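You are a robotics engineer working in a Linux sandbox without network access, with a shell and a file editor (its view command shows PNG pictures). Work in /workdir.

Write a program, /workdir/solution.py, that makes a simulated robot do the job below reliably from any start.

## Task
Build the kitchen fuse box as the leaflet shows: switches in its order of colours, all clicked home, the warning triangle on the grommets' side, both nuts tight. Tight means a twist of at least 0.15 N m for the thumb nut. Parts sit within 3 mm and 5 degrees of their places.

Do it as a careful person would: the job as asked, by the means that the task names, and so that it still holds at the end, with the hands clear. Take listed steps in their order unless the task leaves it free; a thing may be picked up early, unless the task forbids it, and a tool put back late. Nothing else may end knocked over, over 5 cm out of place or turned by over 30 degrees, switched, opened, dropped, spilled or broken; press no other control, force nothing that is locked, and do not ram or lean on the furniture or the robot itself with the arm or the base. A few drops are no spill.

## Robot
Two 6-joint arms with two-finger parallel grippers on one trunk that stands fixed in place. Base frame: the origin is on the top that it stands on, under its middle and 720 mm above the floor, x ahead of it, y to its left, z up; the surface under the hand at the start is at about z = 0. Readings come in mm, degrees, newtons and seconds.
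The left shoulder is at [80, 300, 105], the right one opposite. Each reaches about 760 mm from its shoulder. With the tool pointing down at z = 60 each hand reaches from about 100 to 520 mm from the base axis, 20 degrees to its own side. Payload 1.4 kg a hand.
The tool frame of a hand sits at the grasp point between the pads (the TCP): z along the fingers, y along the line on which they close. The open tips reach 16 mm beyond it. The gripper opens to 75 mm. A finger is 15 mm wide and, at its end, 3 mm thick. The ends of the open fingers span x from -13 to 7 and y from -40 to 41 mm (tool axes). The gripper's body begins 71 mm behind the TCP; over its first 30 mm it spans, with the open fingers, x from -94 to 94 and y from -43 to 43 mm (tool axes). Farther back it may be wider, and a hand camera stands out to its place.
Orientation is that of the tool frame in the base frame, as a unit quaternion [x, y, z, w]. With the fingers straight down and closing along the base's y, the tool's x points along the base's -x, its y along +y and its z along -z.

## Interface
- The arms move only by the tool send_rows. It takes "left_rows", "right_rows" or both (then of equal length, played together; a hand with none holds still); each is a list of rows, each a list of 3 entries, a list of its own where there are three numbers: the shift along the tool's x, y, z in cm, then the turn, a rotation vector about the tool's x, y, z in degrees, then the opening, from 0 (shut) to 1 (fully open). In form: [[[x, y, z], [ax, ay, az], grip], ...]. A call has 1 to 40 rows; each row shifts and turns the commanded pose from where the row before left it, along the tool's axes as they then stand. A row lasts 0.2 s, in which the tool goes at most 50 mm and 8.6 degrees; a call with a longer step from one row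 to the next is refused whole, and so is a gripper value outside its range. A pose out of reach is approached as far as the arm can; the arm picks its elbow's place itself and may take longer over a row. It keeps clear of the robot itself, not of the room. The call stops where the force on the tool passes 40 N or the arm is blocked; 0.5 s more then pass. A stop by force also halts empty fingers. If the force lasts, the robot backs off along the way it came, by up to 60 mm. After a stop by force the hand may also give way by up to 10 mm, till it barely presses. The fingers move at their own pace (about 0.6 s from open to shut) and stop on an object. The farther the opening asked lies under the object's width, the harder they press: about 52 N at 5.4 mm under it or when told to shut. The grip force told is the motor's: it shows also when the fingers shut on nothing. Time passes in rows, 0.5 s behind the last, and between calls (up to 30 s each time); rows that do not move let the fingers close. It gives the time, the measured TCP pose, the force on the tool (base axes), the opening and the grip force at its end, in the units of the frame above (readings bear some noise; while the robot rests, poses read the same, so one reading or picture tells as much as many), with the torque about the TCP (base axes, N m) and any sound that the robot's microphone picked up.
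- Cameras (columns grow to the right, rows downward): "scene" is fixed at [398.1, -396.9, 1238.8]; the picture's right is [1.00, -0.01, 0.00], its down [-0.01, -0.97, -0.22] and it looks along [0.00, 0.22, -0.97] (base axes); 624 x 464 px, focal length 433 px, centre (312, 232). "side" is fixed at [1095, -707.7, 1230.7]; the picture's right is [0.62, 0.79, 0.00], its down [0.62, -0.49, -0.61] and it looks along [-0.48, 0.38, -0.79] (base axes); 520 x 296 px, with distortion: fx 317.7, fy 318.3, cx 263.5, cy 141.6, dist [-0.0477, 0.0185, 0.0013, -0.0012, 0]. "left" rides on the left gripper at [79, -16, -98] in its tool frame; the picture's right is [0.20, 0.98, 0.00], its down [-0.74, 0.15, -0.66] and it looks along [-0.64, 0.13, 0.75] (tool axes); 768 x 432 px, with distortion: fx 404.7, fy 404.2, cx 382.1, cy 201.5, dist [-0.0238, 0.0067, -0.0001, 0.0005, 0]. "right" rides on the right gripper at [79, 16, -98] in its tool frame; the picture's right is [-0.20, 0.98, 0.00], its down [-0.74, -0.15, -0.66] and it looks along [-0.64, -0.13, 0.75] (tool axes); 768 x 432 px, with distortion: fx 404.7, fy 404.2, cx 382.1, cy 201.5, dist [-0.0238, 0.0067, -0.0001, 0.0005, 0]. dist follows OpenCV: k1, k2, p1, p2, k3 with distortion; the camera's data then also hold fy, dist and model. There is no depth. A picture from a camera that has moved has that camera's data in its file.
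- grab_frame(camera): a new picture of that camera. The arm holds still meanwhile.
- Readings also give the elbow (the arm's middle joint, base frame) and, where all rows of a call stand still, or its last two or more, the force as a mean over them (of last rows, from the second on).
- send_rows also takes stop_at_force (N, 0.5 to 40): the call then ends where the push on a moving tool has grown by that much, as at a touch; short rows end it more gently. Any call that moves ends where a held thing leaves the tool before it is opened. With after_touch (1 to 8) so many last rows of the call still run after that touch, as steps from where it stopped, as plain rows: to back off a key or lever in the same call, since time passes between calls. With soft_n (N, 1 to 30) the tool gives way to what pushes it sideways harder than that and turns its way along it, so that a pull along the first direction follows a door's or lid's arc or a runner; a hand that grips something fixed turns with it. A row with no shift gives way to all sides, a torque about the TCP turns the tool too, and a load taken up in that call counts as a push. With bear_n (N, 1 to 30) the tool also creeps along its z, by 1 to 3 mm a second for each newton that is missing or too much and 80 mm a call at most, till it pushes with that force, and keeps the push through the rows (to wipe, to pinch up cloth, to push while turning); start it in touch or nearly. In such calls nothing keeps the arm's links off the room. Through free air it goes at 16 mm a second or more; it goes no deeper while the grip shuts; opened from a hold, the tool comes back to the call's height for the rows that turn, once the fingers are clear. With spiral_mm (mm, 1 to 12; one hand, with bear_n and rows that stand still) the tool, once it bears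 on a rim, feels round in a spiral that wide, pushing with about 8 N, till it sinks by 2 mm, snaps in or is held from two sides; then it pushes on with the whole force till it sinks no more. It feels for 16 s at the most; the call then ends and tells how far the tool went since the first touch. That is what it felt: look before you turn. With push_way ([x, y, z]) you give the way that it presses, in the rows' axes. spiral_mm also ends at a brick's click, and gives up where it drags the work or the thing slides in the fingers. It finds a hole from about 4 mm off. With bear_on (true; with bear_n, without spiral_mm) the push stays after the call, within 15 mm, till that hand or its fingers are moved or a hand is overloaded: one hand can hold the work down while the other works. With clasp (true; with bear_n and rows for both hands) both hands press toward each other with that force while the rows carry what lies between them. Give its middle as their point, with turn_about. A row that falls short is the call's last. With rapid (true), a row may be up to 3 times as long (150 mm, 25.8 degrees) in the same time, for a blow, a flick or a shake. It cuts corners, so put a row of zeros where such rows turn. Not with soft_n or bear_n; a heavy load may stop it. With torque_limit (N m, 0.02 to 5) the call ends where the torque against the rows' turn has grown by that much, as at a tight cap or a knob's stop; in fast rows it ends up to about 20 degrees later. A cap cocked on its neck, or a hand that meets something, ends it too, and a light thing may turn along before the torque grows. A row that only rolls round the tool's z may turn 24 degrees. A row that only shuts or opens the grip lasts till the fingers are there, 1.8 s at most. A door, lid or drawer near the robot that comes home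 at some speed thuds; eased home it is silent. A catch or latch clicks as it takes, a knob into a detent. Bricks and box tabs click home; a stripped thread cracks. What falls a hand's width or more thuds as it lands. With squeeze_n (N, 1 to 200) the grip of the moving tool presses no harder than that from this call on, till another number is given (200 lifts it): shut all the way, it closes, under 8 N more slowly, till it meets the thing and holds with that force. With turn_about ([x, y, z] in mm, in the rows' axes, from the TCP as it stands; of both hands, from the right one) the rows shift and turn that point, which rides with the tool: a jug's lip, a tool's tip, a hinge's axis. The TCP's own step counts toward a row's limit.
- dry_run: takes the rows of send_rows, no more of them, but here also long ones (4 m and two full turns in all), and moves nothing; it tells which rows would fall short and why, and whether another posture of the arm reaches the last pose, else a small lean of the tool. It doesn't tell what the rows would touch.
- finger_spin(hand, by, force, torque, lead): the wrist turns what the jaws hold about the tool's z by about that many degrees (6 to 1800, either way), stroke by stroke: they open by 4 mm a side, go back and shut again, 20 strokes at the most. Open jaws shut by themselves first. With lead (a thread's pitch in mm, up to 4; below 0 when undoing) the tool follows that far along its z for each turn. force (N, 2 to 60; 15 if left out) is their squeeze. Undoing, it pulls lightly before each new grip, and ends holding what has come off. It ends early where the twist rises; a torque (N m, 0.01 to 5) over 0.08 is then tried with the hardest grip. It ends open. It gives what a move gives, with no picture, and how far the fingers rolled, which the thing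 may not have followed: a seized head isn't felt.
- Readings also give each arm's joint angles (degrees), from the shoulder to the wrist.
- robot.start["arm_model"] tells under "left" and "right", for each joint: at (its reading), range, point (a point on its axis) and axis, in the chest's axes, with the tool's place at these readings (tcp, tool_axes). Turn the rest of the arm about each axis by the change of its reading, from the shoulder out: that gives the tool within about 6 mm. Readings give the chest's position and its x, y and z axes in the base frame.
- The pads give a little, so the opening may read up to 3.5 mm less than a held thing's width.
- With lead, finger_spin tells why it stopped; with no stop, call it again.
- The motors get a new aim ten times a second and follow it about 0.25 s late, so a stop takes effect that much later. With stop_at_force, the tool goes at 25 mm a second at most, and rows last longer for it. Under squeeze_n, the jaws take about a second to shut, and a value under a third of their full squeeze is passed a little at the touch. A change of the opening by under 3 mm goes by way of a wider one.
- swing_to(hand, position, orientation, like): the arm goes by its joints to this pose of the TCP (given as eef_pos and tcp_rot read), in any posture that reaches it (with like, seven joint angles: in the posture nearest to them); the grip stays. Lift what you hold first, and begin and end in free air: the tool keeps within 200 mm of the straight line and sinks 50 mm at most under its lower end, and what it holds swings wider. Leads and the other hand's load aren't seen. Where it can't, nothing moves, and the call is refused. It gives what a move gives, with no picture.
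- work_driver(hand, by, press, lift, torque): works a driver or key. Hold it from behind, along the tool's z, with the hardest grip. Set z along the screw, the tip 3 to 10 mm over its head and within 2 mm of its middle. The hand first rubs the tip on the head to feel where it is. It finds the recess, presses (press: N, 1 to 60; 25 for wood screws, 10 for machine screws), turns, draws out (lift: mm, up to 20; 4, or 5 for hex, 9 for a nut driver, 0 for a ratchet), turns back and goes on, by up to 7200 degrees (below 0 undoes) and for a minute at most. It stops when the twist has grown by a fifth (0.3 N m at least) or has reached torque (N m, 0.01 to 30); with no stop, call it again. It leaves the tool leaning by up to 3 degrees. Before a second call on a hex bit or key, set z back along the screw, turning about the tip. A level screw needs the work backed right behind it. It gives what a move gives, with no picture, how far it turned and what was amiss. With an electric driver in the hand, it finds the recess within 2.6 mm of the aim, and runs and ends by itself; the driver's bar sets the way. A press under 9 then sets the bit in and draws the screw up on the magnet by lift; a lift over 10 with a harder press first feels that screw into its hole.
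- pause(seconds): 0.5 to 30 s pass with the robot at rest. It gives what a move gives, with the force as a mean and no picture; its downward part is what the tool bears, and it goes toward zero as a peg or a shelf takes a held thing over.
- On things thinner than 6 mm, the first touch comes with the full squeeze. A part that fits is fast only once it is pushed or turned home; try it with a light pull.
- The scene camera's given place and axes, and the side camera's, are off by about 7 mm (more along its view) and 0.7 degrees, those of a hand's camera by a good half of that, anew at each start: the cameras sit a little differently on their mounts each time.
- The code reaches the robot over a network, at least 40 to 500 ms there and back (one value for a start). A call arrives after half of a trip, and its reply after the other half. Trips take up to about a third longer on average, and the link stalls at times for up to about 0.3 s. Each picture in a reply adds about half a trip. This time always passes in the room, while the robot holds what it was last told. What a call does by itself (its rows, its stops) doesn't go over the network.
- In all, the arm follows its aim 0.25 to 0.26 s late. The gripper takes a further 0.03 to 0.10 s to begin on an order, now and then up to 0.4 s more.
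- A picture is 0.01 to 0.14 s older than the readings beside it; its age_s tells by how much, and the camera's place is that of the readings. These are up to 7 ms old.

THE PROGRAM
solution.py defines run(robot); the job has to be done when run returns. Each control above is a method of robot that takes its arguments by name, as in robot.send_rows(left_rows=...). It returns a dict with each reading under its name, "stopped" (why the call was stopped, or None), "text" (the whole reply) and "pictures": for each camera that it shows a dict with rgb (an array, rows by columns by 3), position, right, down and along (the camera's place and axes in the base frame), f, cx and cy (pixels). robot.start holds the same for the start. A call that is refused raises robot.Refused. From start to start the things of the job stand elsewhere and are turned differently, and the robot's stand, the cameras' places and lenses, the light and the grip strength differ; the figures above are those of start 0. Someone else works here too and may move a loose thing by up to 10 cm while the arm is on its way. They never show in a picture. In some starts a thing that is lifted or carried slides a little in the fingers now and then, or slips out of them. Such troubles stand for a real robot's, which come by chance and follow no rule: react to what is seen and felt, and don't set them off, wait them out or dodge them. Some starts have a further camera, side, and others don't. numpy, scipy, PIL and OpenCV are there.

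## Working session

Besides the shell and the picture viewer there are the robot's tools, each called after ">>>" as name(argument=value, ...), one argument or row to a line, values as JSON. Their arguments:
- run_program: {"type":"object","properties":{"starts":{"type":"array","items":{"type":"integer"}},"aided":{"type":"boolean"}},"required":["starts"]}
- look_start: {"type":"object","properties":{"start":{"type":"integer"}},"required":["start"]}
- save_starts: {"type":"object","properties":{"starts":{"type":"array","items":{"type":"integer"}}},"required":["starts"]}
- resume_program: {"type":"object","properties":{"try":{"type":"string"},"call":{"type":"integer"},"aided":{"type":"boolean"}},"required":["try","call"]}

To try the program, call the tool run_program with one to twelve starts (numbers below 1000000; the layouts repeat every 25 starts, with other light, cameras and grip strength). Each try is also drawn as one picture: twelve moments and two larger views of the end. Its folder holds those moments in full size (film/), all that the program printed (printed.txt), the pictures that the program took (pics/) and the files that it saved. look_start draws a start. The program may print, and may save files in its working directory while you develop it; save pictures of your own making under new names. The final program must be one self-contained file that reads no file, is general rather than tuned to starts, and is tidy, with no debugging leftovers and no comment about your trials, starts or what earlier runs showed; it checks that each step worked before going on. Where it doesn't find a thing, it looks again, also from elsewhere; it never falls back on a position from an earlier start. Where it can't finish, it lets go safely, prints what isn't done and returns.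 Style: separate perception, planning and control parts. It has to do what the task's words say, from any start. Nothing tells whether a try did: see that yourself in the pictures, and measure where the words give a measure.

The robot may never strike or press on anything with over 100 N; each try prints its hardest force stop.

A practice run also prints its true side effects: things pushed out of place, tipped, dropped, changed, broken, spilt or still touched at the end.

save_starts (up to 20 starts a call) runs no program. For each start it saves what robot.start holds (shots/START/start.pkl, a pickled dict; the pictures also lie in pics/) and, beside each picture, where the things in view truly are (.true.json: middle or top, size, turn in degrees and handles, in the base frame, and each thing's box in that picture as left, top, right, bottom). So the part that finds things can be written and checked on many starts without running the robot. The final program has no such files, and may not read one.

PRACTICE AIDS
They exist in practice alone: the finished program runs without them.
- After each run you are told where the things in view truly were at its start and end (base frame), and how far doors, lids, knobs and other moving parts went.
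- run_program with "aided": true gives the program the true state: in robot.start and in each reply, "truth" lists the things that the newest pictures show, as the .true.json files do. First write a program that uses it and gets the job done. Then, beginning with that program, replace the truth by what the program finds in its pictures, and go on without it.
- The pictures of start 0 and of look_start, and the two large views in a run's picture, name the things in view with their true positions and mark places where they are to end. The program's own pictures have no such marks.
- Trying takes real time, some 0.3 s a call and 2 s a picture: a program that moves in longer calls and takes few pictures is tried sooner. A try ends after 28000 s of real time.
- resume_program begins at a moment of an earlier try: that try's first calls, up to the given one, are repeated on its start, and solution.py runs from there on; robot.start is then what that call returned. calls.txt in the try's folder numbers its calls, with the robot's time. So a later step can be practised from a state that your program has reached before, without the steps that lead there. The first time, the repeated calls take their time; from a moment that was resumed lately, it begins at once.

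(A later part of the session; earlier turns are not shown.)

```bash
cd /workdir; wc -l src/*.py; cat /tmp/rp1.log | tail -5; cat /tmp/rp2.log | tail -5; ps aux | grep rp.py | head; cat dev/x_dev.py
```

```text
    14 src/00_head.py
   229 src/10_geometry.py
    82 src/15_kinematics.py
   204 src/20_models.py
   190 src/25_kit.py
   285 src/30_views.py
   288 src/35_fitting.py
   160 src/40_world.py
   303 src/42_search.py
   170 src/45_space.py
    37 src/46_looking.py
   245 src/47_transfer.py
   169 src/50_arm.py
   322 src/60_skills.py
   212 src/70_job.py
  2910 total
agent     8220  0.0  0.0   7696  3288 ?        S    05:06   0:00 timeout 3000 python dev/rp.py runs/029_start6/solution.py runs/029_start6
agent     8223  0.0  0.0   7696  3248 ?        S    05:06   0:00 timeout 3000 python dev/rp.py runs/029_start10/solution.py runs/029_start10
agent     8254  0.0  0.0   4320  2692 ?        S    05:06   0:00 grep rp.py

# ---------------- development wrapper (not part of the final program) ----------------
import pickle, time, io, base64, zlib, traceback, sys
np.set_printoptions(precision=2,suppress=True,linewidth=200)
def fmt(t): return np.round(np.array(t)*[1,1,1,57.3,57.3,57.3],2)
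class Rec:
    def __init__(s,r): s.r=r; s.start=r.start; s.Refused=r.Refused; s.log=[('start',{},r.start,None)]; s.n=0; s.t=0; s.truth=r.start.get('truth'); s.wall=0; s.seen=list(s.truth or [])
    def __getattr__(s,n):
        f=getattr(s.r,n)
        def call(**k):
            t0=time.time()
            try: o=f(**k)
            except s.Refused as e: s.n+=1; s.log.append((n,k,'refused',s.n)); print('REFUSED',n,e); raise
            s.wall+=time.time()-t0; s.n+=1; s.t=o.get('t',s.t)
            s.log.append((n,k,{a:b for a,b in o.items() if a!='pictures'},s.n))
            if n=='grab_frame':
                s.truth=o.get('truth')
                for t in s.truth or []: s.seen=[u for u in s.seen if not(u['name']==t['name'] and (t['name'] not in('thumb nut','cable grommet') or np.linalg.norm(np.subtract(u['centre'],t['centre']))<15))]+[t]
            extra=[l for l in o['text'].split('\n') if not l.startswith(('t:','left_','right_','chest','truth'))]
            if n not in('send_rows','grab_frame','swing_to') or o.get('stopped') or o.get('heard') or 'out of reach' in o['text']: print(f'    [{s.n}] {n}',{a:b for a,b in k.items() if 'rows' not in a},o.get('stopped'),o.get('heard'),[e[:300] for e in extra[:4]])
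            return o
        return call
    def save(s): pickle.dump(s.log,open('log.pkl','wb'))
G=globals(); D={}
def named(job):
    t={'robot':job.world.robot}
    for k,v in G.items():
        if isinstance(v,type) and v.__module__==Job.__module__: t['c'+k]=v
    for k in [s.kind for s in job.seats]+[s.kind.holder for s in job.seats if s.kind.holder]: t['k'+k.name]=k; t['s'+k.name]=k.shape
    return t
def dump(job,name):
    ids={id(v):k for k,v in named(job).items()}
    class P(pickle.Pickler):
        def persistent_id(s,o): return ids.get(id(o))
        def reducer_override(s,o):
            if isinstance(o,(Shape,View)): return (object.__new__,(type(o),),{k:v for k,v in o.__dict__.items() if k not in('edges','skin','_planes','rgb','bareness')})
            if type(o).__module__==Job.__module__: return (object.__new__,(type(o),),o.__dict__)
            return NotImplemented
    b=io.BytesIO(); P(b).dump(job); open(name,'wb').write(zlib.compress(b.getvalue()))
def load(data,robot):
    class J: pass
    j=J(); j.seats=leaflet_seats(); j.world=J(); j.world.robot=robot; t=named(j)
    class U(pickle.Unpickler):
        def persistent_load(s,k): return t[k]
    job=U(io.BytesIO(zlib.decompress(data))).load()
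    job.__dict__.setdefault('not_found',[]); job.failed=[]
    for s,f in zip(job.seats,j.seats): s.__dict__.update({k:v for k,v in f.__dict__.items() if k not in('part','home')}); s.__dict__.setdefault('home',s.part is not None)
    return job
def wrap(cls,name,before=None,after=None):
    f=getattr(cls,name)
    def g(s,*a,**k):
        if before: before(s,*a,**k)
        r=f(s,*a,**k)
        if after: after(s,r,*a,**k)
        return r
    setattr(cls,name,g)
def nm(p): return p.kind.name if p.kind else 'box' if p is D['job'].world.box else 'scenery'
def match(kind,name): return kind.name==name or (kind.name.endswith('breaker') and name.startswith(kind.name.split()[0]) and name.endswith('breaker'))
def vs_truth(p):
    ts=[t for t in D['r'].seen if p.kind and match(p.kind,t['name'])]
    if not ts: return ''
    t=min(ts,key=lambda t:np.linalg.norm(p.middle-t['centre'])); return f"est-true {(p.middle-t['centre']).round(1)} yaw {(yaw_of(p.pose)-t['yaw']+90)%180-90:.1f} tilt {t['tilt']}"
def tag(): return f"[{D['r'].n} t={D['r'].t:.0f}]"
def state(w):
    tg=D.get('target'); rp=w.arm.reply
    off=fmt(to_twist(inverse(w.world.box.pose@shift(*tg[:3,3]))@w.load.pose@inverse(shift(*-tg[:3,3])@tg))) if w.load and tg is not None else ''
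    return f"{tag()} off {off} F {rp[w.hand.side+'_contact_force']} w {w.hand.opening} {w.arm.heard}"
def wk(arm): return D['job'].workers[arm.hand]
def install():
    def refined(s,r,v,p,*a,**k):
        if r.size and not(r.good and (D.get('quiet') or (p.parent is None and p is not D.get('part')))): print(f'    {tag()} fit',nm(p),r,fmt(r.twist),'' if r.good else 'BAD',vs_truth(p))
    wrap(World,'refine',after=refined)
    wrap(World,'add',after=lambda s,p,*a: print(f'    {tag()} ADD',nm(p),p.middle.round(),p.pose[2,:3].round(),f'{p.score:.2f}',vs_truth(p)))
    wrap(World,'forget',lambda s,p: print(f'    {tag()} FORGET',nm(p),p.middle.round(),f'{p.score:.2f}'))
    wrap(Job,'survey',lambda s,k,n: print(f'  {tag()} survey',n,[k.name for k in s.world.missing(k)][:5]),lambda s,r,k,n: print(f'  {tag()} surveyed, missing',[k.name for k in s.world.missing(s.world.kinds)],f"wall {time.time()-D['t0']:.0f} robot {D['r'].wall:.0f}"))
    wrap(Ground,'next_target',after=lambda s,r,*a: print(f'    {tag()} target',r.mean(0).round()))
    wrap(Worker,'calibrate',after=lambda s,r: print(f'  {tag()} calibrated',s.hand.offset.value,s.world.box.pose[:3,3],f'{yaw_of(s.world.box.pose):.1f}'))
    wrap(Worker,'take',lambda s,p,g,*a: (D.update(target=None,part=p),print(f'  {tag()} take {nm(p)} {p.middle.round()} {s.hand.side} slant {g.slant:.0f} width {g.width} at {g.pose[:3,3]}')),lambda s,r,p,g,*a: print(f'  {tag()} width {s.hand.opening}'))
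    wrap(Worker,'insert',lambda s,seat,t: (D.update(target=t),print(f'  {tag()} insert')),lambda s,r,seat,t: print(f'  {tag()} SEATED',seat.kind.name,seat.home,fmt(seat.miss(seat.part.local))))
    wrap(Worker,'set_down',lambda s,pl: (D.update(target=None),print(f'  {tag()} set down at',pl[:3,3],pl[2,:3])))
    wrap(Worker,'drag',lambda s,pl: print(f'  {tag()} drag to',pl[:3,3],yaw_of(pl)))
    wrap(Worker,'inspect',after=lambda s,r,seat: print(f'  {tag()} MISS',seat.kind.name,seat.home,r,fmt(seat.miss(seat.part.local))))
    wrap(Worker,'press',lambda s,seat,a: print(f'  {tag()} press',s.hand.side))
    wrap(Worker,'tighten',lambda s,seat,g: print(f'  {tag()} tighten',s.hand.side,f'{g.slant:.0f}'))
    wrap(Arm,'settle',after=lambda s,r,*a: print(f'    settled {r:.2f}',state(wk(s))))
    wrap(Arm,'push',after=lambda s,r,p,f,*a: print(f'    push {f}',state(wk(s))))
    wrap(Arm,'sweep',after=lambda s,r,p,*a: print(f'    sweep {len(p)} twist {r:.2f} M',s.reply[s.side+'_moment'],'j6 %.0f'%s.hand.joints[5],s.reply[s.side+'_grasp_force'],state(wk(s))))
    wrap(Job,'fill',lambda s,seat,*a: (dump(s,f"ck_{s.seats.index(seat)}_{D['r'].n+D.get('n0',0)}.bin"),print(f"{tag()} === seat {s.seats.index(seat)} {seat.kind.name} wall {time.time()-D['t0']:.0f} robot {D['r'].wall:.0f}")))
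def begin(robot,ck=None,n0=0):
    r=Rec(robot); D.update(r=r,t0=time.time(),n0=n0); install()
    D['job']=job=load(base64.b64decode(ck),r) if ck else Job(r)
    return job,r
def report(job):
    for p in job.world.parts: print('  PART',nm(p),p.middle.round(),f'{p.score:.2f}',p.proven,vs_truth(p))
    print('  stands',[t.pose[:2,3].round() for t in job.world.scenery],'fences',len(job.world.fences))
def run(robot):
    out=sys.stdout; sys.stdout=open('trace.txt','w',buffering=1)
    job,r=begin(robot,CK,N0)
    try:
        try:
            if not CK: D['quiet']=1; job.prepare(); D['quiet']=0; report(job)
            for seat in job.seats[:END]:
                if seat not in job.done: job.fill(seat)
            dump(job,f"ck_{END}_{r.n+N0}.bin")
        except Trouble as trouble: print(f'Stopped, as {trouble}.')
        if END>=18: job.finish()
    except Exception: traceback.print_exc(file=sys.stdout)
    finally: print(tag(),f"wall {time.time()-D['t0']:.0f} robot {D['r'].wall:.0f}"); r.save(); sys.stdout=out; L=open('trace.txt').read().split('\n'); print(f"done {len(job.done)} retries {sum(l.startswith('Trying') for l in L)}",*[l[:160] for l in L[-3:]],sep='|')
```

```bash
cd /workdir; cat src/60_skills.py
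```

```text
# ======================================================================================================
# Control: skills of one hand
# ======================================================================================================


class Worker:
    """One arm that looks, takes, carries and fits parts."""

    PROBES = ((0, 0), (0, 0), (0.8, 0.6), (-0.8, -0.6), (0.6, -0.9), (-0.6, 0.9))
    RUNNING_SQUEEZE = 15
    SLACK_TWIST = 0.14
    TIGHT_TWIST = 0.32

    def __init__(self, world, hand):
        self.world, self.hand, self.arm = world, hand, Arm(world.robot, hand)
        self.load, self.grasp = None, None

    # Going and looking

    def travel(self, goals):
        """Goes by a free path to the first of the postures to which there is one."""
        opening = round(self.grasp.width if self.load else self.arm.grip * FULL_OPENING)
        balls = hand_hull(opening, 6)
        if self.load:
            balls = np.vstack([balls, skin_balls(self.load.shape, self.load.local)])
        for goal in [goal for goal in goals if goal is not None][:3]:
            path = find_path(self.hand, self.world.space(self.load), balls, opening, goal)
            if path is not None:
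                self.arm.follow(path)
                return self.arm.regain_aim()
        raise Trouble('there is no free path')

    def park(self):
        goals = [PARKED + [more, 0, 0, 0, 0, 0] for more in (0, 15, -15)]
        if min(np.abs(goal - self.hand.joints).max() for goal in goals) > 5:
            self.travel(goals)

    def narrow(self):
        """Brings the empty fingers together, so that they hide less of the camera's picture."""
        if self.hand.opening > 8:
            self.arm.set_grip(5)

    def face(self, points, distance, near=None, used=()):
        """Goes to where the camera sees some points well, close to a posture and off the places used."""
        near = self.hand.joints if near is None else near
        self.travel(viewpoints(self.hand, round(self.arm.grip * FULL_OPENING), self.world.space(), self.world.things(), points, distance, near, used))

    def look(self):
        view = self.world.look(self.hand)
        for landmark in self.world.landmarks:
            self.world.refine(view, landmark)
        return view

    def calibrate(self):
        """Learns the joints' offsets from views of the box from three sides."""
        box, used, seen = self.world.box, [], 0
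        self.narrow()
        for _ in range(7):
            self.face(upper_points(box), 300, used=used)
            view = self.world.look(self.hand)
            used.append(view.pose[:3, 3])
            guess = find_box(view, self.world.screens(box), box.pose)
            seen += guess is not None and self.world.refine(view, box, guess).good
            if seen == 3:
                return
        raise Trouble(f'the {self.hand.side} hand does not see the box')

    def check_loose(self, part):
        """Makes sure that a loose part is about where it is thought to be, and checks on its neighbours."""
        self.world.belief.loosen(part, on_table(part.pose, 1.5, 2))
        if part not in Review(self.world, self.look()).confirmed:
            raise Trouble(f'the {part.kind.name} is not seen where it was')

    def watch(self):
        """Looks at the held part and what lies round it; tells whether the part is seen in the fingers."""
        return self.world.track_held(self.look(), self.load).good

    def inspect(self, seat):
        """Looks at a part in the box, and from a second side if it seems off its seat; tells whether it is seen there."""
        part, used, seen = seat.part, [], 0
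        if seat.home:
            part.local = shift(*-seat.miss(part.local)[:3]) @ part.local
        self.world.belief.reset(part, spreads(1.5, 1.5, 1.5, 1.5))
        for _ in range(3):
            self.face(upper_points(part), 220, used=used)
            view = self.look()
            used.append(view.pose[:3, 3])
            seen += self.world.track(view, part, covariance(spreads(4, 4, 5, 5))).good
            if seen == 2 or seen and (seat.home or seat.takes(part.local, 2, 2, 4)):
                break
        return seen > 0

    # Taking and leaving

    def holds(self, grasp):
        return max(grasp.width - 4.5, 1) < self.hand.opening < grasp.width + 2

    def take(self, part, grasp, failures=()):
        """Grips a loose part; it is looked at from other places than the failures'."""
        self.face(upper_points(part), 220, leaned(self.hand, part.pose @ grasp.pose @ grasp.back), failures)
        part.proven, part.first_ray = False, np.zeros(3)
        self.check_loose(part)
        spare, crowded = fingers_spare(self.world.space(part), part.pose, grasp)
        if np.isinf(crowded):
            raise Trouble(f'there is no room for the fingers at the {part.kind.name}')
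        self.arm.grip = grasp.opening(spare) / FULL_OPENING
        self.travel([leaned(self.hand, part.pose @ grasp.pose @ grasp.back, 15)])
        self.check_loose(part)
        self.arm.settle(part.pose @ grasp.pose @ grasp.back, PAD, spreads(1.3, 4, 2, 2), 3)
        self.arm.straight(part.pose @ grasp.pose, 5)
        self.arm.settle(part.pose @ grasp.pose, PAD, spreads(0.9, 1, 1.2, 1.5), 4)
        self.arm.set_grip(0)
        if not self.holds(grasp):
            self.arm.set_grip(grasp.opening(spare))
            self.arm.straight(self.hand.pose @ grasp.back, learn=False)
            self.world.belief.loosen(part, on_table(part.pose, 4, 8))
            raise Trouble(f'the fingers missed the {part.kind.name}')
        self.world.attach(part, self.hand, grasp)
        self.load, self.grasp = part, grasp

    @property
    def hold(self):
        """The grasp as it has come to be."""
        return Grasp(inverse(self.load.local), self.grasp.width, back=self.grasp.back)

    def tool_for(self, pose):
        """The tool's pose that gives the held part a pose."""
        return pose @ inverse(self.load.local)

    def lift(self):
        """Raises the held part straight up till it is free."""
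        rises = np.array([shift(z=z) for z in range(10, 71, 10)])
        room = self.world.space(self.load).clearance(rises @ self.load.pose, skin_balls(self.load.shape))
        self.arm.straight(rises[np.argmax(room > 3)] @ self.hand.pose, learn=False)

    def let_go(self, opening, way):
        """Opens the fingers a little and draws them back to a pose."""
        self.arm.set_grip(opening)
        self.load = self.grasp = None
        self.arm.straight(way, learn=False)

    def leave(self):
        """Lets go of the held part, which rests on the table."""
        part, grasp = self.load, self.hold
        self.world.put_down(part)
        self.let_go(grasp.opening(fingers_spare(self.world.space(part), part.pose, grasp)[0]), self.hand.pose @ grasp.back)

    def set_down(self, place):
        """Carries the held part to a place on the table and leaves it there."""
        part = self.load
        self.lift()
        self.travel([leaned(self.hand, self.tool_for(shift(z=20) @ place), 15)])
        self.watch()
        self.arm.settle(self.tool_for(LIFT @ place), part.local[:3, 3], spreads(4, 3, 1, 3), 3)
        self.arm.straight(self.tool_for(shift(z=-1) @ place), 3, False)
        self.arm.push(self.tool_for(place), 3, apply(part.local, part.shape.middle))
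        self.arm.relax()
        self.leave()

    def drag(self, place):
        """Slides the held part over the table to a place and leaves it there."""
        self.arm.straight(shift(z=1) @ self.tool_for(place), 5, False)
        self.leave()

    def abandon(self):
        """Lowers the held part onto whatever lies under it, and lets go."""
        falls = np.array([shift(z=-z) for z in range(0, 200, 2)])
        room = Space(self.world.things(self.load)).clearance(falls @ self.load.pose, skin_balls(self.load.shape))
        with contextlib.suppress(Trouble):
            self.arm.straight(falls[np.argmax(room < 1)] @ self.hand.pose, 4, False)
        self.world.forget(self.load)
        self.let_go(self.grasp.opening(LOOSE), shift(z=25) @ self.hand.pose)

    def recover(self):
        """Frees the hand after a trouble; gives the part, if any, that has left its fingers."""
        lost = None
        if self.arm.grip == 0:
            self.arm.set_grip(0)
            if self.load and not self.holds(self.grasp):
                lost, self.load, self.grasp = self.load, None, None
            if not self.load and self.hand.opening > 1:
                self.arm.set_grip(self.hand.opening + LOOSE)
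        if not self.load and self.world.space(lost).clearance(self.hand.pose[None], hand_hull(round(self.hand.opening)))[0] < 8:
            with contextlib.suppress(Trouble):
                self.arm.straight(shift(z=20) @ self.hand.pose, learn=False)
        return lost

    # Fitting

    def height(self, seat, part):
        """How far above its seat a part is thought to be."""
        return seat.miss(inverse(self.world.box.pose) @ part.pose)[2]

    def insert(self, seat, target):
        """Carries the held part to its seat, where it is to have the target pose, and fits it."""
        def tool(offset):
            return self.tool_for(self.world.box.pose @ offset @ target)

        def check():
            if not self.watch():
                raise Trouble(f'the {part.kind.name} is not seen in the fingers')
            if seat_room(self.world.space(part), seat, tool(np.eye(4)), self.grasp.width) < -1.5:
                raise Trouble(f'the {part.kind.name} has slid too far in the fingers')

        part = self.load
        if seat.way == 'screw':
            target = inverse(self.world.box.pose) @ self.nut_stroke(seat, inverse(part.local))[1] @ part.local
        self.lift()
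        self.travel([leaned(self.hand, tool(seat.entry[0]), 15)])
        check()
        for x, y in self.PROBES:
            probe = shift(x, y)
            self.arm.straight(tool(probe @ seat.entry[-1]), 4)
            check()
            self.arm.settle(tool(probe @ seat.entry[-1]), part.local[:3, 3], spreads(0.5, 1.5, 0.7, 0.7))
            self.arm.heard = ''
            if (self.start_thread if seat.way == 'screw' else self.drive)(seat, tool(probe)):
                self.world.put_in(part)
                seat.part = part
                return self.let_go(self.grasp.opening(LOOSE + 1), shift(z=18) @ self.hand.pose)
        self.arm.straight(tool(seat.entry[0]), 4, False)
        raise Trouble(f'the {part.kind.name} does not go in')

    def bear_down(self, seat, pose, point, height, forces):
        """Pushes ever harder toward a pose of the tool, till there is a click or the height shows that it is of no use."""
        with contextlib.suppress(Trouble):
            for force in forces:
                if 'snap' in self.arm.heard or (force > 8 and (height() > seat.catch or seat.way == 'slide' and height() < 0.8)):
                    break
                self.arm.push(shift(z=max(height(), 0) - 1) @ pose, force, point)
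        self.arm.relax()
        seat.home |= 'snap' in self.arm.heard

    def drive(self, seat, tool):
        """Lowers the held part into its seat and pushes it home; tells whether it went in."""
        self.arm.straight(tool, 2.5, False)
        self.bear_down(seat, tool, self.load.local[:3, 3], lambda: self.height(seat, self.load), (4, 8, 12, 16))
        return seat.home or self.watch() and self.height(seat, self.load) < seat.catch

    def press(self, seat, attitude):
        """Presses a part that is in its seat home, with the tips of the shut fingers."""
        def tool(height):
            return shift(*apply(seat.part.pose, seat.spot) + [0, 0, height]) @ attitude @ shift(*-FINGERTIP)

        self.arm.set_grip(0)
        self.travel([leaned(self.hand, tool(14), 15)])
        self.world.refine(self.look(), seat.part)
        self.arm.settle(tool(8), FINGERTIP, spreads(1, 2, 3, 4), 4)
        self.arm.heard = ''
        self.arm.straight(tool(0), 2.5, False)
        self.bear_down(seat, tool(-1), FINGERTIP, lambda: 1.0, (4, 8, 12, 17, 23))
        self.arm.straight(tool(20), learn=False)

    # Screwing

    def nut_stroke(self, seat, grip):
        """The tool's poses for a stroke on a nut at the height of its seat."""
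        poses = stroke(self.hand, self.world.space(self.load, seat.part), self.world.box.pose @ seat.pose, grip)
        if len(poses) < 5:
            raise Trouble('there is no room to turn the nut')
        return poses

    def start_thread(self, seat, tool):
        """Sets the held nut on its stud and gives it a first turn; tells whether it has found the stud."""
        nut, point = self.load, self.load.local[:3, 3]
        self.arm.straight(shift(z=5) @ tool, 2.5, False)
        self.arm.push(shift(z=self.height(seat, nut) - 1) @ tool, 3, point)
        height = self.height(seat, nut)
        if height > seat.catch:
            return False
        self.arm.set_grip(0, self.RUNNING_SQUEEZE)
        self.arm.sweep(shift(z=height - 0.5) @ self.nut_stroke(seat, inverse(nut.local)), 3, point)
        self.arm.relax()
        return True

    def resists(self):
        """Turns the gripped nut on in small steps; tells whether the twist against it stays high."""
        twists = []
        for _ in range(7):
            twists.append(self.arm.sweep([about(apply(self.hand.pose, PAD), turn('z', -3.2)) @ self.hand.pose], 1, PAD))
            if len(twists) > 1 and max(twists[-2:]) < self.SLACK_TWIST:
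                break
            if len(twists) > 2 and min(twists[-3:]) > self.TIGHT_TWIST:
                return True
        return False

    def measure(self, seat):
        """Looks how high a nut stands on its stud."""
        self.world.belief.loosen(seat.part, np.r_[0.3, 0.3, 1.5, 0, 0, 0])
        if not self.world.refine(self.look(), seat.part).good:
            raise Trouble('the nut is not seen on its stud')

    def tighten(self, seat, grasp):
        """Runs a nut down stroke by stroke with a light grip, and tries its twist with the hardest grip after each."""
        nut, poses = seat.part, self.nut_stroke(seat, grasp.pose)
        nut.local = shift(z=self.height(seat, nut)) @ seat.pose
        self.world.belief.reset(nut, spreads(0.6, 1.5, 0.5, 1))
        self.arm.grip = NUT_OPENING / FULL_OPENING
        self.travel([leaned(self.hand, shift(z=self.height(seat, nut) + 18) @ poses[0], 15)])
        for count in range(3600 // (STROKE_STEP * (len(poses) - 3)) + 4):
            if count % 3 == 0:
                self.measure(seat)
                poses = self.nut_stroke(seat, grasp.pose)
            level = shift(z=max(self.height(seat, nut), 0)) @ poses
            self.arm.straight(level[0], 4, False)
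            self.arm.settle(level[0], PAD, spreads(1.8, 2, 3, 6), 2)
            self.arm.set_grip(0, self.RUNNING_SQUEEZE)
            self.arm.sweep(level[:-3], 2, PAD)
            self.arm.relax()
            self.arm.set_grip(0)
            tight = self.holds(grasp) and self.resists()
            self.arm.relax()
            self.arm.set_grip(NUT_OPENING)
            if tight:
                self.arm.straight(shift(z=20) @ self.hand.pose, learn=False)
                self.measure(seat)
                seat.home = self.height(seat, nut) < 5
                return
            self.arm.follow(self.hand.readings_for(shift(z=2) @ level[-4::-1]), False)
            self.arm.regain_aim()
        raise Trouble('the nut does not get tight')
```

```bash
cd /workdir; cat src/70_job.py src/47_transfer.py
```

```text
# ======================================================================================================
# The job
# ======================================================================================================


class Job:
    """Finds the box and the parts, then fills the seats in the leaflet's order."""

    PATIENCE = 14

    def __init__(self, robot):
        self.seats = leaflet_seats()
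        self.kinds = list(dict.fromkeys(seat.kind for seat in self.seats))
        self.world = World(robot, self.kinds + [kind.holder for kind in self.kinds if kind.holder])
        self.workers = {hand: Worker(self.world, hand) for hand in self.world.hands}
        self.active = self.workers[self.world.hands[0]]
        self.overhead = [name for name in ('scene', 'side') if name in robot.start['pictures']]
        self.done, self.not_found, self.failed, self.failed_views, self.presses = [], [], [], [], 0

    def worker(self, hand):
        """The worker for a hand, with the other arm out of its way."""
        if self.active.hand is not hand:
            self.active.park()
            self.active = self.workers[hand]
        return self.active

    def worker_near(self, point):
        """The worker whose arm stands nearer to a point, with some liking for the one at work."""
        return self.worker(min(self.workers, key=lambda hand: np.linalg.norm(hand.model.base - point) - 150 * (hand is self.active.hand)))

    # Finding things

    def overviews(self):
        """Views of the middle of the table: from the fixed cameras, then from each hand."""
        for name in self.overhead:
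            yield self.world.view(name)
        for hand, y in itertools.product(self.workers, (0, 150, -150)):
            self.worker(hand).face(np.array([[330.0, y, 20]]), 400)
            yield self.world.look(hand)

    def locate_box(self):
        for view in self.overviews():
            pose = find_box(view, view.arms + self.world.fixtures)
            if pose is not None:
                self.world.box = Piece(self.world.belief, base_shape(), pose, on_table(pose, 30, 5))
                return self.world.refine(view, self.world.box)
        raise Trouble('the box is not to be seen')

    def survey(self, kinds, looks):
        """Looks over the table till all parts of the kinds are found and proven, or the looks are used up."""
        ground, near = Ground(self.world), self.world.lost_at
        ground.take_in(self.world.view('scene'))
        for _ in range(looks):
            if not self.world.unsure(kinds):
                break
            points = ground.next_target(near)
            near = points.mean(0)
            try:
                worker = self.worker_near(near)
                worker.narrow()
                worker.face(points, 320, used=[view.pose[:3, 3] for view in ground.views])
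            except Trouble:
                self.active.recover()
            view = self.active.look()
            Review(self.world, view, ground.views)
            ground.take_in(view)
        self.not_found = self.world.missing(self.kinds)
        return ground

    def prepare(self):
        self.world.fences = [UNSURVEYED]
        for worker in self.workers.values():
            worker.park()
        self.locate_box()
        for hand in self.workers:
            self.worker(hand).calibrate()
        self.active.park()
        view = self.world.view('scene')
        self.world.refine(view, self.world.box)
        self.world.scenery = find_stands(view, self.world.box.pose, view.arms + self.world.things())
        self.world.fences = self.survey(self.kinds, 36).fences()

    # Bringing parts to their seats

    def transfer(self, part, held=None):
        seat = next(seat for seat in self.seats if seat.kind is part.kind and not seat.part)
        return Transfer(self.world.hands, self.world.space(part), self.world.box.pose, seat, self.failed, held)

    def way_clearing(self, part):
        """A neighbour without which a part could be taken, and the move that puts that neighbour aside."""
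        others = [other for other in self.world.loose() if other is not part and other.kind.grasps]
        for other in sorted(others, key=lambda other: np.linalg.norm(other.middle - part.middle))[:4]:
            transfer = self.transfer(part)
            transfer.space = self.world.space(part, other)
            move = transfer.first_move(part.pose) and self.transfer(other).aside_move(other.pose, part.middle)
            if move:
                return move, other
        raise Trouble(f'there is no way to take the {part.kind.name}')

    def next_move(self, seat):
        """The best move toward filling a seat, and the part that it is for."""
        if not self.world.loose(seat.kind):
            self.survey([seat.kind], 20)
        elif set(self.world.missing(self.kinds)) - set(self.not_found):
            self.survey(self.kinds, 5)
        parts = self.world.loose(seat.kind)
        if not parts:
            raise Trouble(f'the {seat.kind.name} is not to be found')
        options = [option for option in ((self.transfer(part).first_move(part.pose), part) for part in parts) if option[0]]
        return min(options, key=lambda option: option[0].cost) if options else self.way_clearing(parts[0])

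    def bring(self, seat):
        """Makes one move with the part in hand, or else with the part that is to be taken next."""
        worker = self.active
        if worker.load:
            move = self.transfer(worker.load, worker.hold).onward_move(worker.hand)
            if move is None:
                raise Trouble(f'there is no place to set the {worker.load.kind.name} down')
        else:
            move, part = self.next_move(seat)
            worker = self.worker(move.hand)
        try:
            if not worker.load:
                worker.take(part, move.grasp, self.failed_views)
            if move.way == 'seat':
                worker.insert(seat, move.target)
            else:
                (worker.drag if move.way == 'drag' else worker.set_down)(move.target)
        except Trouble:
            self.failed.append(move)
            self.failed_views.append(worker.hand.camera.pose[:3, 3])
            raise

    def press(self, seat):
        spot = apply(seat.part.pose, seat.spot)
        for hand in sorted(self.workers, key=lambda hand: hand is not self.active.hand):
            attitude = pressing_attitude(hand, self.world.space(), spot)
            if attitude is not None:
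                self.presses += 1
                return self.worker(hand).press(seat, attitude)
        raise Trouble(f'the {seat.kind.name} cannot be pressed on')

    def secure(self, seat):
        """Checks the part in a seat and presses or turns it home, or gives it up; tells whether it sits as it should."""
        part, seen = seat.part, self.active.inspect(seat)
        if seat.home:
            return True
        if not seen:
            seat.part = None
            self.world.forget(part)
            raise Trouble(f'the {seat.kind.name} is not seen in its seat')
        if seat.way == 'screw' and seat.takes(part.local, 6, 17, 12):
            hand, grasp = turning_hold(self.world.hands, self.world.space(part), seat.kind, self.world.box.pose @ seat.pose)
            self.worker(hand).tighten(seat, grasp)
            return seat.home
        if not seat.takes(part.local, 3, seat.catch + 1.5, 8) or self.presses > 2:
            seat.part, self.presses = None, 0
            self.world.take_out(part)
            raise Trouble(f'the {seat.kind.name} sits badly')
        if seat.takes(part.local, 3, 2, 8) and (seat.way == 'slide' or self.presses > 1):
            return True
        self.press(seat)
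        return False

    def recover(self, seat):
        """Frees the hand; a part that it has lost is looked for in its seat if it was close to that, or else on the table."""
        lost = self.active.recover()
        if lost and lost.kind is seat.kind and np.linalg.norm(seat.miss(inverse(self.world.box.pose) @ lost.pose)[:3]) < 15:
            self.world.put_in(lost)
            seat.part = lost
        elif lost:
            self.world.forget(lost)

    def fill(self, seat):
        self.failed, self.failed_views, self.presses = [], [], 0
        for _ in range(self.PATIENCE):
            try:
                if not seat.part:
                    self.bring(seat)
                elif self.secure(seat):
                    return self.done.append(seat)
            except Trouble as trouble:
                print(f'Trying again, as {trouble}.')
                self.recover(seat)
        raise Trouble(f'the {seat.kind.name} could not be fitted')

    def finish(self):
        """Sets down what is still held, takes the hands clear and tells what is not done."""
        for attempt in range(5):
            try:
                if self.active.load and attempt < 3:
                    self.bring(None)
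                elif self.active.load:
                    self.active.abandon()
                self.active.park()
                break
            except Trouble:
                self.active.recover()
        undone = [seat.kind.name for seat in self.seats if seat not in self.done]
        print('Not done: ' + ', '.join(undone) + '.' if undone else 'The fuse box is built.')


def run(robot):
    job = Job(robot)
    try:
        job.prepare()
        for seat in job.seats:
            job.fill(seat)
    except Trouble as trouble:
        print(f'Stopped, as {trouble}.')
    job.finish()

# ======================================================================================================
# Planning: which hand takes a part how, and where it is set down on its way
# ======================================================================================================

LIFT = shift(z=10)
SPARES = (13, 7)
LOOSE = 5
NUT_OPENING = 38
STROKE_STEP = 8


class Move:
    """One hand brings a part with one grasp to a target: its seat (in the box's frame) or a place on the table."""

    def __init__(self, kind, hand, grasp, way, target, cost):
        self.kind, self.hand, self.grasp, self.way, self.target, self.cost = kind, hand, grasp, way, target, cost


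def crowding(room, wanted):
    """Cost of having less room than wanted; inf with next to none."""
    return np.where(room > 0.4, 3 * (np.maximum(wanted - room, 0) / wanted) ** 2, np.inf)


def between(start, end, count):
    """Poses on the straight way from one pose to another, the end among them."""
    rotation = to_twist(inverse(start) @ end) * [0, 0, 0, 1, 1, 1]
    return np.array([shift(*(end - start)[:3, 3] * share) @ start @ from_twist(rotation * share) for share in np.linspace(0, 1, count + 1)[1:]])


def skin_balls(shape, pose=np.eye(4)):
    return np.pad(apply(pose, shape.skin), ((0, 0), (0, 1)))


def fingers_spare(space, pose, grasp):
    """How much wider than the part the fingers best open to take it at a pose, and the cost of the room left."""
    tool = pose @ grasp.pose
    tools = np.array([tool, *between(tool, tool @ grasp.back, 3), LIFT @ tool])
    costs = [crowding(space.clearance(tools, hand_hull(grasp.opening(spare)), False).min(), 7) + (SPARES[0] - spare) / 5 for spare in SPARES]
    return SPARES[np.argmin(costs)], float(min(costs))


def seat_room(space, seat, tool, width):
    """The least room of the fingers on the last stretch into a seat, where the tool has the given pose, and as they let go."""
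    tools = np.array([shift(z=rise) @ tool for rise in np.linspace(0, seat.entry[-1][2, 3], 4)])
    return min(space.clearance(tools, hand_hull(opening), False).min() for opening in (width - 2, width + LOOSE))


class Transfer:
    """Finds the cheapest chain of moves that brings a part to its seat.

    The graph's nodes are holds (a hand and a grasp) and places on the table; room is checked only along chains tried.
    Holds and places like those of moves that have failed cost more. The held grasp is one that a hand has already.
    """

    RELAY = 7.0

    def __init__(self, hands, space, box, seat, failed=(), held=None):
        self.hands, self.space, self.box, self.seat, self.kind = hands, space, box, seat, seat.kind
        self.failed, self.held = [move for move in failed if move.kind is self.kind], held
        self.grasps = self.kind.grasps + ([held] if held else [])
        self.holds = [(hand, grasp) for hand in hands for grasp in self.grasps]
        self.tools = np.array([grasp.pose for grasp in self.grasps])
        self.backs = np.array([grasp.back for grasp in self.grasps])
        self.own = np.array([grasp.cost + sum(2 + (move.grasp is grasp) for move in self.failed
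                                              if move.hand is hand and gap(move.grasp.pose, grasp.pose)[1] < 25) for hand, grasp in self.holds])
        self.lifting = self.own + [np.inf if grasp.weak or grasp is held else 0 for _, grasp in self.holds]
        self.seated = [seat.pose @ twin for twin in self.kind.twins]
        self.at_seat = np.array([self._seat_costs(pose) for pose in self.seated])
        if seat.way == 'screw':
            self.at_seat += 12 * np.minimum(self.at_seat / 6, 1).mean(0) - 4
        self.places, self.at_places = [], np.zeros((0, len(self.holds)))
        self.checked = set()

    def _strain(self, variants, usable):
        """For each hold the worst strain over variants of the tool poses, which are arrays ending in grasps by 4 by 4."""
        costs = []
        for hand in self.hands:
            cost = np.where(np.broadcast_to(usable, variants[0].shape[:-2]), 0.0, np.inf)
            openings = np.broadcast_to([grasp.opening(SPARES[0]) for grasp in self.grasps], cost.shape)
            for poses in variants:
                alive = np.isfinite(cost)
                cost[alive] = np.maximum(cost[alive], strain(hand, poses[alive], openings[alive]))
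            costs.append(cost)
        return np.concatenate(costs, -1)

    def _seat_costs(self, pose):
        variants = [self.box @ offset @ pose @ self.tools for offset in (np.eye(4), self.seat.entry[-1])]
        slants = np.array([grasp.slant for grasp in self.grasps])
        penalty = (slants / (30 if self.seat.way == 'screw' else 60)) ** 2
        return self._strain(variants, slants < 62) + np.tile(penalty, len(self.hands))

    def _table_costs(self, poses):
        """For poses that are alike but for their place and heading on the table, the costs of all holds."""
        tools = poses[:, None] @ self.tools
        hulls = [hand_hull(grasp.opening(SPARES[0])) for grasp in self.grasps]
        heights = np.array([(hull[:, :3] @ tool[2, :3] + tool[2, 3] - hull[:, 3]).min() for tool, hull in zip(tools[0], hulls)])
        slants = np.degrees(np.arccos(np.clip(-tools[0, :, 2, 2], -1, 1)))
        extra = crowding(heights, 2.5) + (slants / 50) ** 2
        return self._strain([tools, tools @ self.backs, LIFT @ tools], np.isfinite(extra)) + np.tile(extra, len(self.hands))

    def _add_places(self, poses, limit):
        """Adds up to so many of the poses as places, where the part has room."""
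        poses = poses[np.random.default_rng(0).permutation(len(poses))[:4 * limit]]
        room = self.space.clearance(poses, skin_balls(self.kind.shape), False)
        chosen = np.flatnonzero(room > 9)[:limit]
        if len(chosen):
            extra = (Space.FAR - room[chosen]) / 20 + sum(4 * (np.linalg.norm((poses[chosen] - move.target)[:, :2, 3], axis=1) < 45)
                                                          for move in self.failed if move.way != 'seat')
            self.places += list(poses[chosen])
            self.at_places = np.vstack([self.at_places, self._table_costs(poses[chosen]) + extra[:, None]])

    def _add_free_places(self, rests):
        """Places between the arms and in open ground before each, at a number of headings."""
        spots = np.array([(x, y, 0) for x in range(140, 441, 50) for y in range(-560, 561, 40)], float)
        reach = np.min([np.linalg.norm(spots - hand.model.base, axis=1) for hand in self.hands], 0)
        room = self.space.clearance(np.array([shift(*spot) for spot in spots]), np.array([[0, 0, 5, 25.0]]), False)
        shared, open_ground = (room > 0) & (np.abs(spots[:, 1]) < 130), (room >= Space.FAR) & (spots[:, 1] % 80 == 0)
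        spots = spots[(shared | open_ground) & (reach > 150) & (reach < 430) & (np.abs(spots[:, 1] - self.box[1, 3]) < 520)]
        for rest in rests:
            self._add_places(np.array([planar(x, y, yaw) @ rest for x, y, _ in spots for yaw in range(0, 360, 30)]), 300)

    def first_move(self, pose):
        """The first move of the best chain from a pose on the table; None where there is no chain."""
        at_start = self._table_costs(pose[None])[0]
        direct = self._search(pose, at_start + self.lifting, 0)
        if direct and direct.cost < self.RELAY + 3:
            return direct
        upright = pose[2, 2] > 0.9 and self.kind.steady[0] is self.kind.rests[0]
        self._add_free_places(self.kind.steady[:1] if upright else self.kind.steady)
        return self._search(pose, at_start + self.lifting, 3) or self._drag(pose, at_start + self.own)

    def onward_move(self, hand):
        """Where the hand that has the held grasp should set the part down."""
        self._add_free_places(self.kind.steady)
        return self._search(None, np.array([0 if hold == (hand, self.held) else np.inf for hold in self.holds]), 3, 1)

    def aside_move(self, pose, away_from):
        """A move to a free place well away from a point."""
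        self._add_free_places([rest for rest in self.kind.steady if rest[2, :3] @ pose[2, :3] > 0.9])
        far = np.linalg.norm(np.array(self.places)[:, :2, 3] - away_from[:2], axis=1) > 260
        self.at_places[~far] = np.inf
        return self._search(pose, self._table_costs(pose[None])[0] + self.lifting, 3, 1)

    def _drag(self, pose, at_start):
        """A short slide over the table to a place from which a chain goes on."""
        first = len(self.places)
        steps = [planar(x, y, 0) @ about(pose[:3, 3], turn('z', yaw)) @ pose for yaw in (0, -25, 25, -50, 50)
                 for x, y in itertools.product(range(-150, 151, 30), repeat=2)]
        self._add_places(np.array(steps), 400)
        balls = skin_balls(self.kind.shape)
        least = min(5, self.space.clearance(pose[None], balls, False)[0] - 1)
        barred = np.zeros(self.at_places.shape)
        barred[:first] = np.inf
        barred[first:] += np.array([[sum(gap(pose, place)) / 60] for place in self.places[first:]]).reshape(-1, 1)
        for _ in range(300):
            move = self._search(pose, at_start, 3, 1, barred)
            if move is None:
                return None
            index, hold = next(i for i, place in enumerate(self.places) if place is move.target), self.holds.index((move.hand, move.grasp))
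            poses = between(pose, move.target, 16)
            tools = poses @ move.grasp.pose
            if self.space.clearance(poses, balls, False).min() < least:
                barred[index] = np.inf
            elif self.space.clearance(tools, hand_hull(move.grasp.width), False).min() < 2 or np.isinf(strain(move.hand, tools, move.grasp.width)).any():
                barred[index, hold] = np.inf
            else:
                return Move(self.kind, move.hand, move.grasp, 'drag', move.target, move.cost)
        return None

    def _search(self, pose, at_start, most, least=0, first_leg=0.0):
        """The first move of the cheapest chain with so many stops at most and least; first_leg adds to the first stop's costs."""
        count, at_start, started = len(self.tools), at_start.copy(), set()
        for _ in range(3000):
            total, links = self._cheapest(at_start, most if self.places else 0, least, first_leg)
            if not links:
                return None
            fresh = [link for link in links if (*link[:2], link[2] % count) not in self.checked | started]
            if not fresh:
                (_, _, hold), (where, index, _) = links[:2]
                return Move(self.kind, *self.holds[hold], where, (self.seated if where == 'seat' else self.places)[index], total)
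            where, index, hold = fresh[0]
            (started if where == 'start' else self.checked).add((where, index, hold % count))
            grasp, alike = self.holds[hold][1], slice(hold % count, None, count)
            if where == 'seat':
                room = seat_room(self.space, self.seat, self.box @ self.seated[index] @ grasp.pose, grasp.width)
                self.at_seat[index, alike] += crowding(room, 3)
            elif where == 'place':
                self.at_places[index, alike] += fingers_spare(self.space, self.places[index], grasp)[1]
            elif pose is not None:
                at_start[alike] += fingers_spare(self.space, pose, grasp)[1]
        return None

    def _cheapest(self, at_start, most, least, first_leg):
        """Total cost and links (where, index, hold) of the cheapest chain; no links where there is none."""
        onward = self.at_seat.min(0)
        totals, steps = [at_start + onward + (np.inf if least else 0)], []
        for stops in range(most):
            if min(total.min() for total in totals) < (stops + 1) * self.RELAY:
                break
            usable = np.flatnonzero(np.isfinite(onward + self.lifting))
            if not len(usable):
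                break
            taking = self.at_places[:, usable] + (onward + self.lifting)[usable]
            leaving = self.at_places + taking.min(1, keepdims=True) + self.RELAY
            steps.append((leaving, usable[taking.argmin(1)]))
            onward = leaving.min(0)
            totals.append(at_start + ((leaving + first_leg).min(0) if np.ndim(first_leg) else onward))
        stops, hold = np.unravel_index(np.argmin(totals), np.shape(totals))
        if np.isinf(totals[stops][hold]):
            return np.inf, []
        total, links = float(totals[stops][hold]), [('start', 0, hold)]
        for leaving, taken in steps[:stops][::-1]:
            place = (leaving[:, hold] + (first_leg[:, hold] if np.ndim(first_leg) and len(links) == 1 else 0)).argmin()
            links += [('place', place, hold), ('place', place, taken[place])]
            hold = taken[place]
        return total, links + [('seat', self.at_seat[:, hold].argmin(), hold)]


def pressing_attitude(hand, space, spot):
    """The best turn of the shut hand for pressing down on a spot; None where it cannot get there."""
    attitudes = ATTITUDES[ATTITUDES[:, 2, 2] < -0.75]
    tools = shift(*spot) @ attitudes @ shift(*-FINGERTIP)
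    costs = np.maximum(strain(hand, shift(z=-8) @ tools, 0), strain(hand, shift(z=20) @ tools, 0)) + 30 * (1 + attitudes[:, 2, 2])
    order = np.argsort(costs)[:60]
    costs = costs[order] + crowding(space.clearance(shift(z=4) @ tools[order], hand_hull(0)), 4)
    return attitudes[order[costs.argmin()]] if np.isfinite(costs.min()) else None


def stroke(hand, space, nut, grip):
    """Poses of the tool along the longest clockwise sweep about a nut's axis for which it has reach and room.

    The grip is the tool's pose in the nut's frame.
    """
    poses = np.array([nut @ turn('z', -angle) @ grip for angle in range(0, 360, STROKE_STEP)])
    free = np.isfinite(strain(hand, poses, NUT_OPENING) + strain(hand, shift(z=12) @ poses, NUT_OPENING))
    free &= space.clearance(shift(z=3) @ poses, hand_hull(NUT_OPENING)) > 1
    lengths = [np.argmin(np.roll(free, -first)) for first in range(len(poses))]
    return np.roll(poses, -np.argmax(lengths), 0)[:max(lengths)]


def turning_hold(hands, space, kind, nut):
    """The hand and the grasp with the longest and most upright strokes on a nut at a pose."""
    holds = [(hand, grasp) for hand in hands for grasp in kind.grasps if grasp.pose[1, 1] > 0.999]
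    return max(holds, key=lambda hold: len(stroke(hold[0], space, nut, hold[1].pose)) / (1 + (hold[1].slant / 20) ** 2))
```

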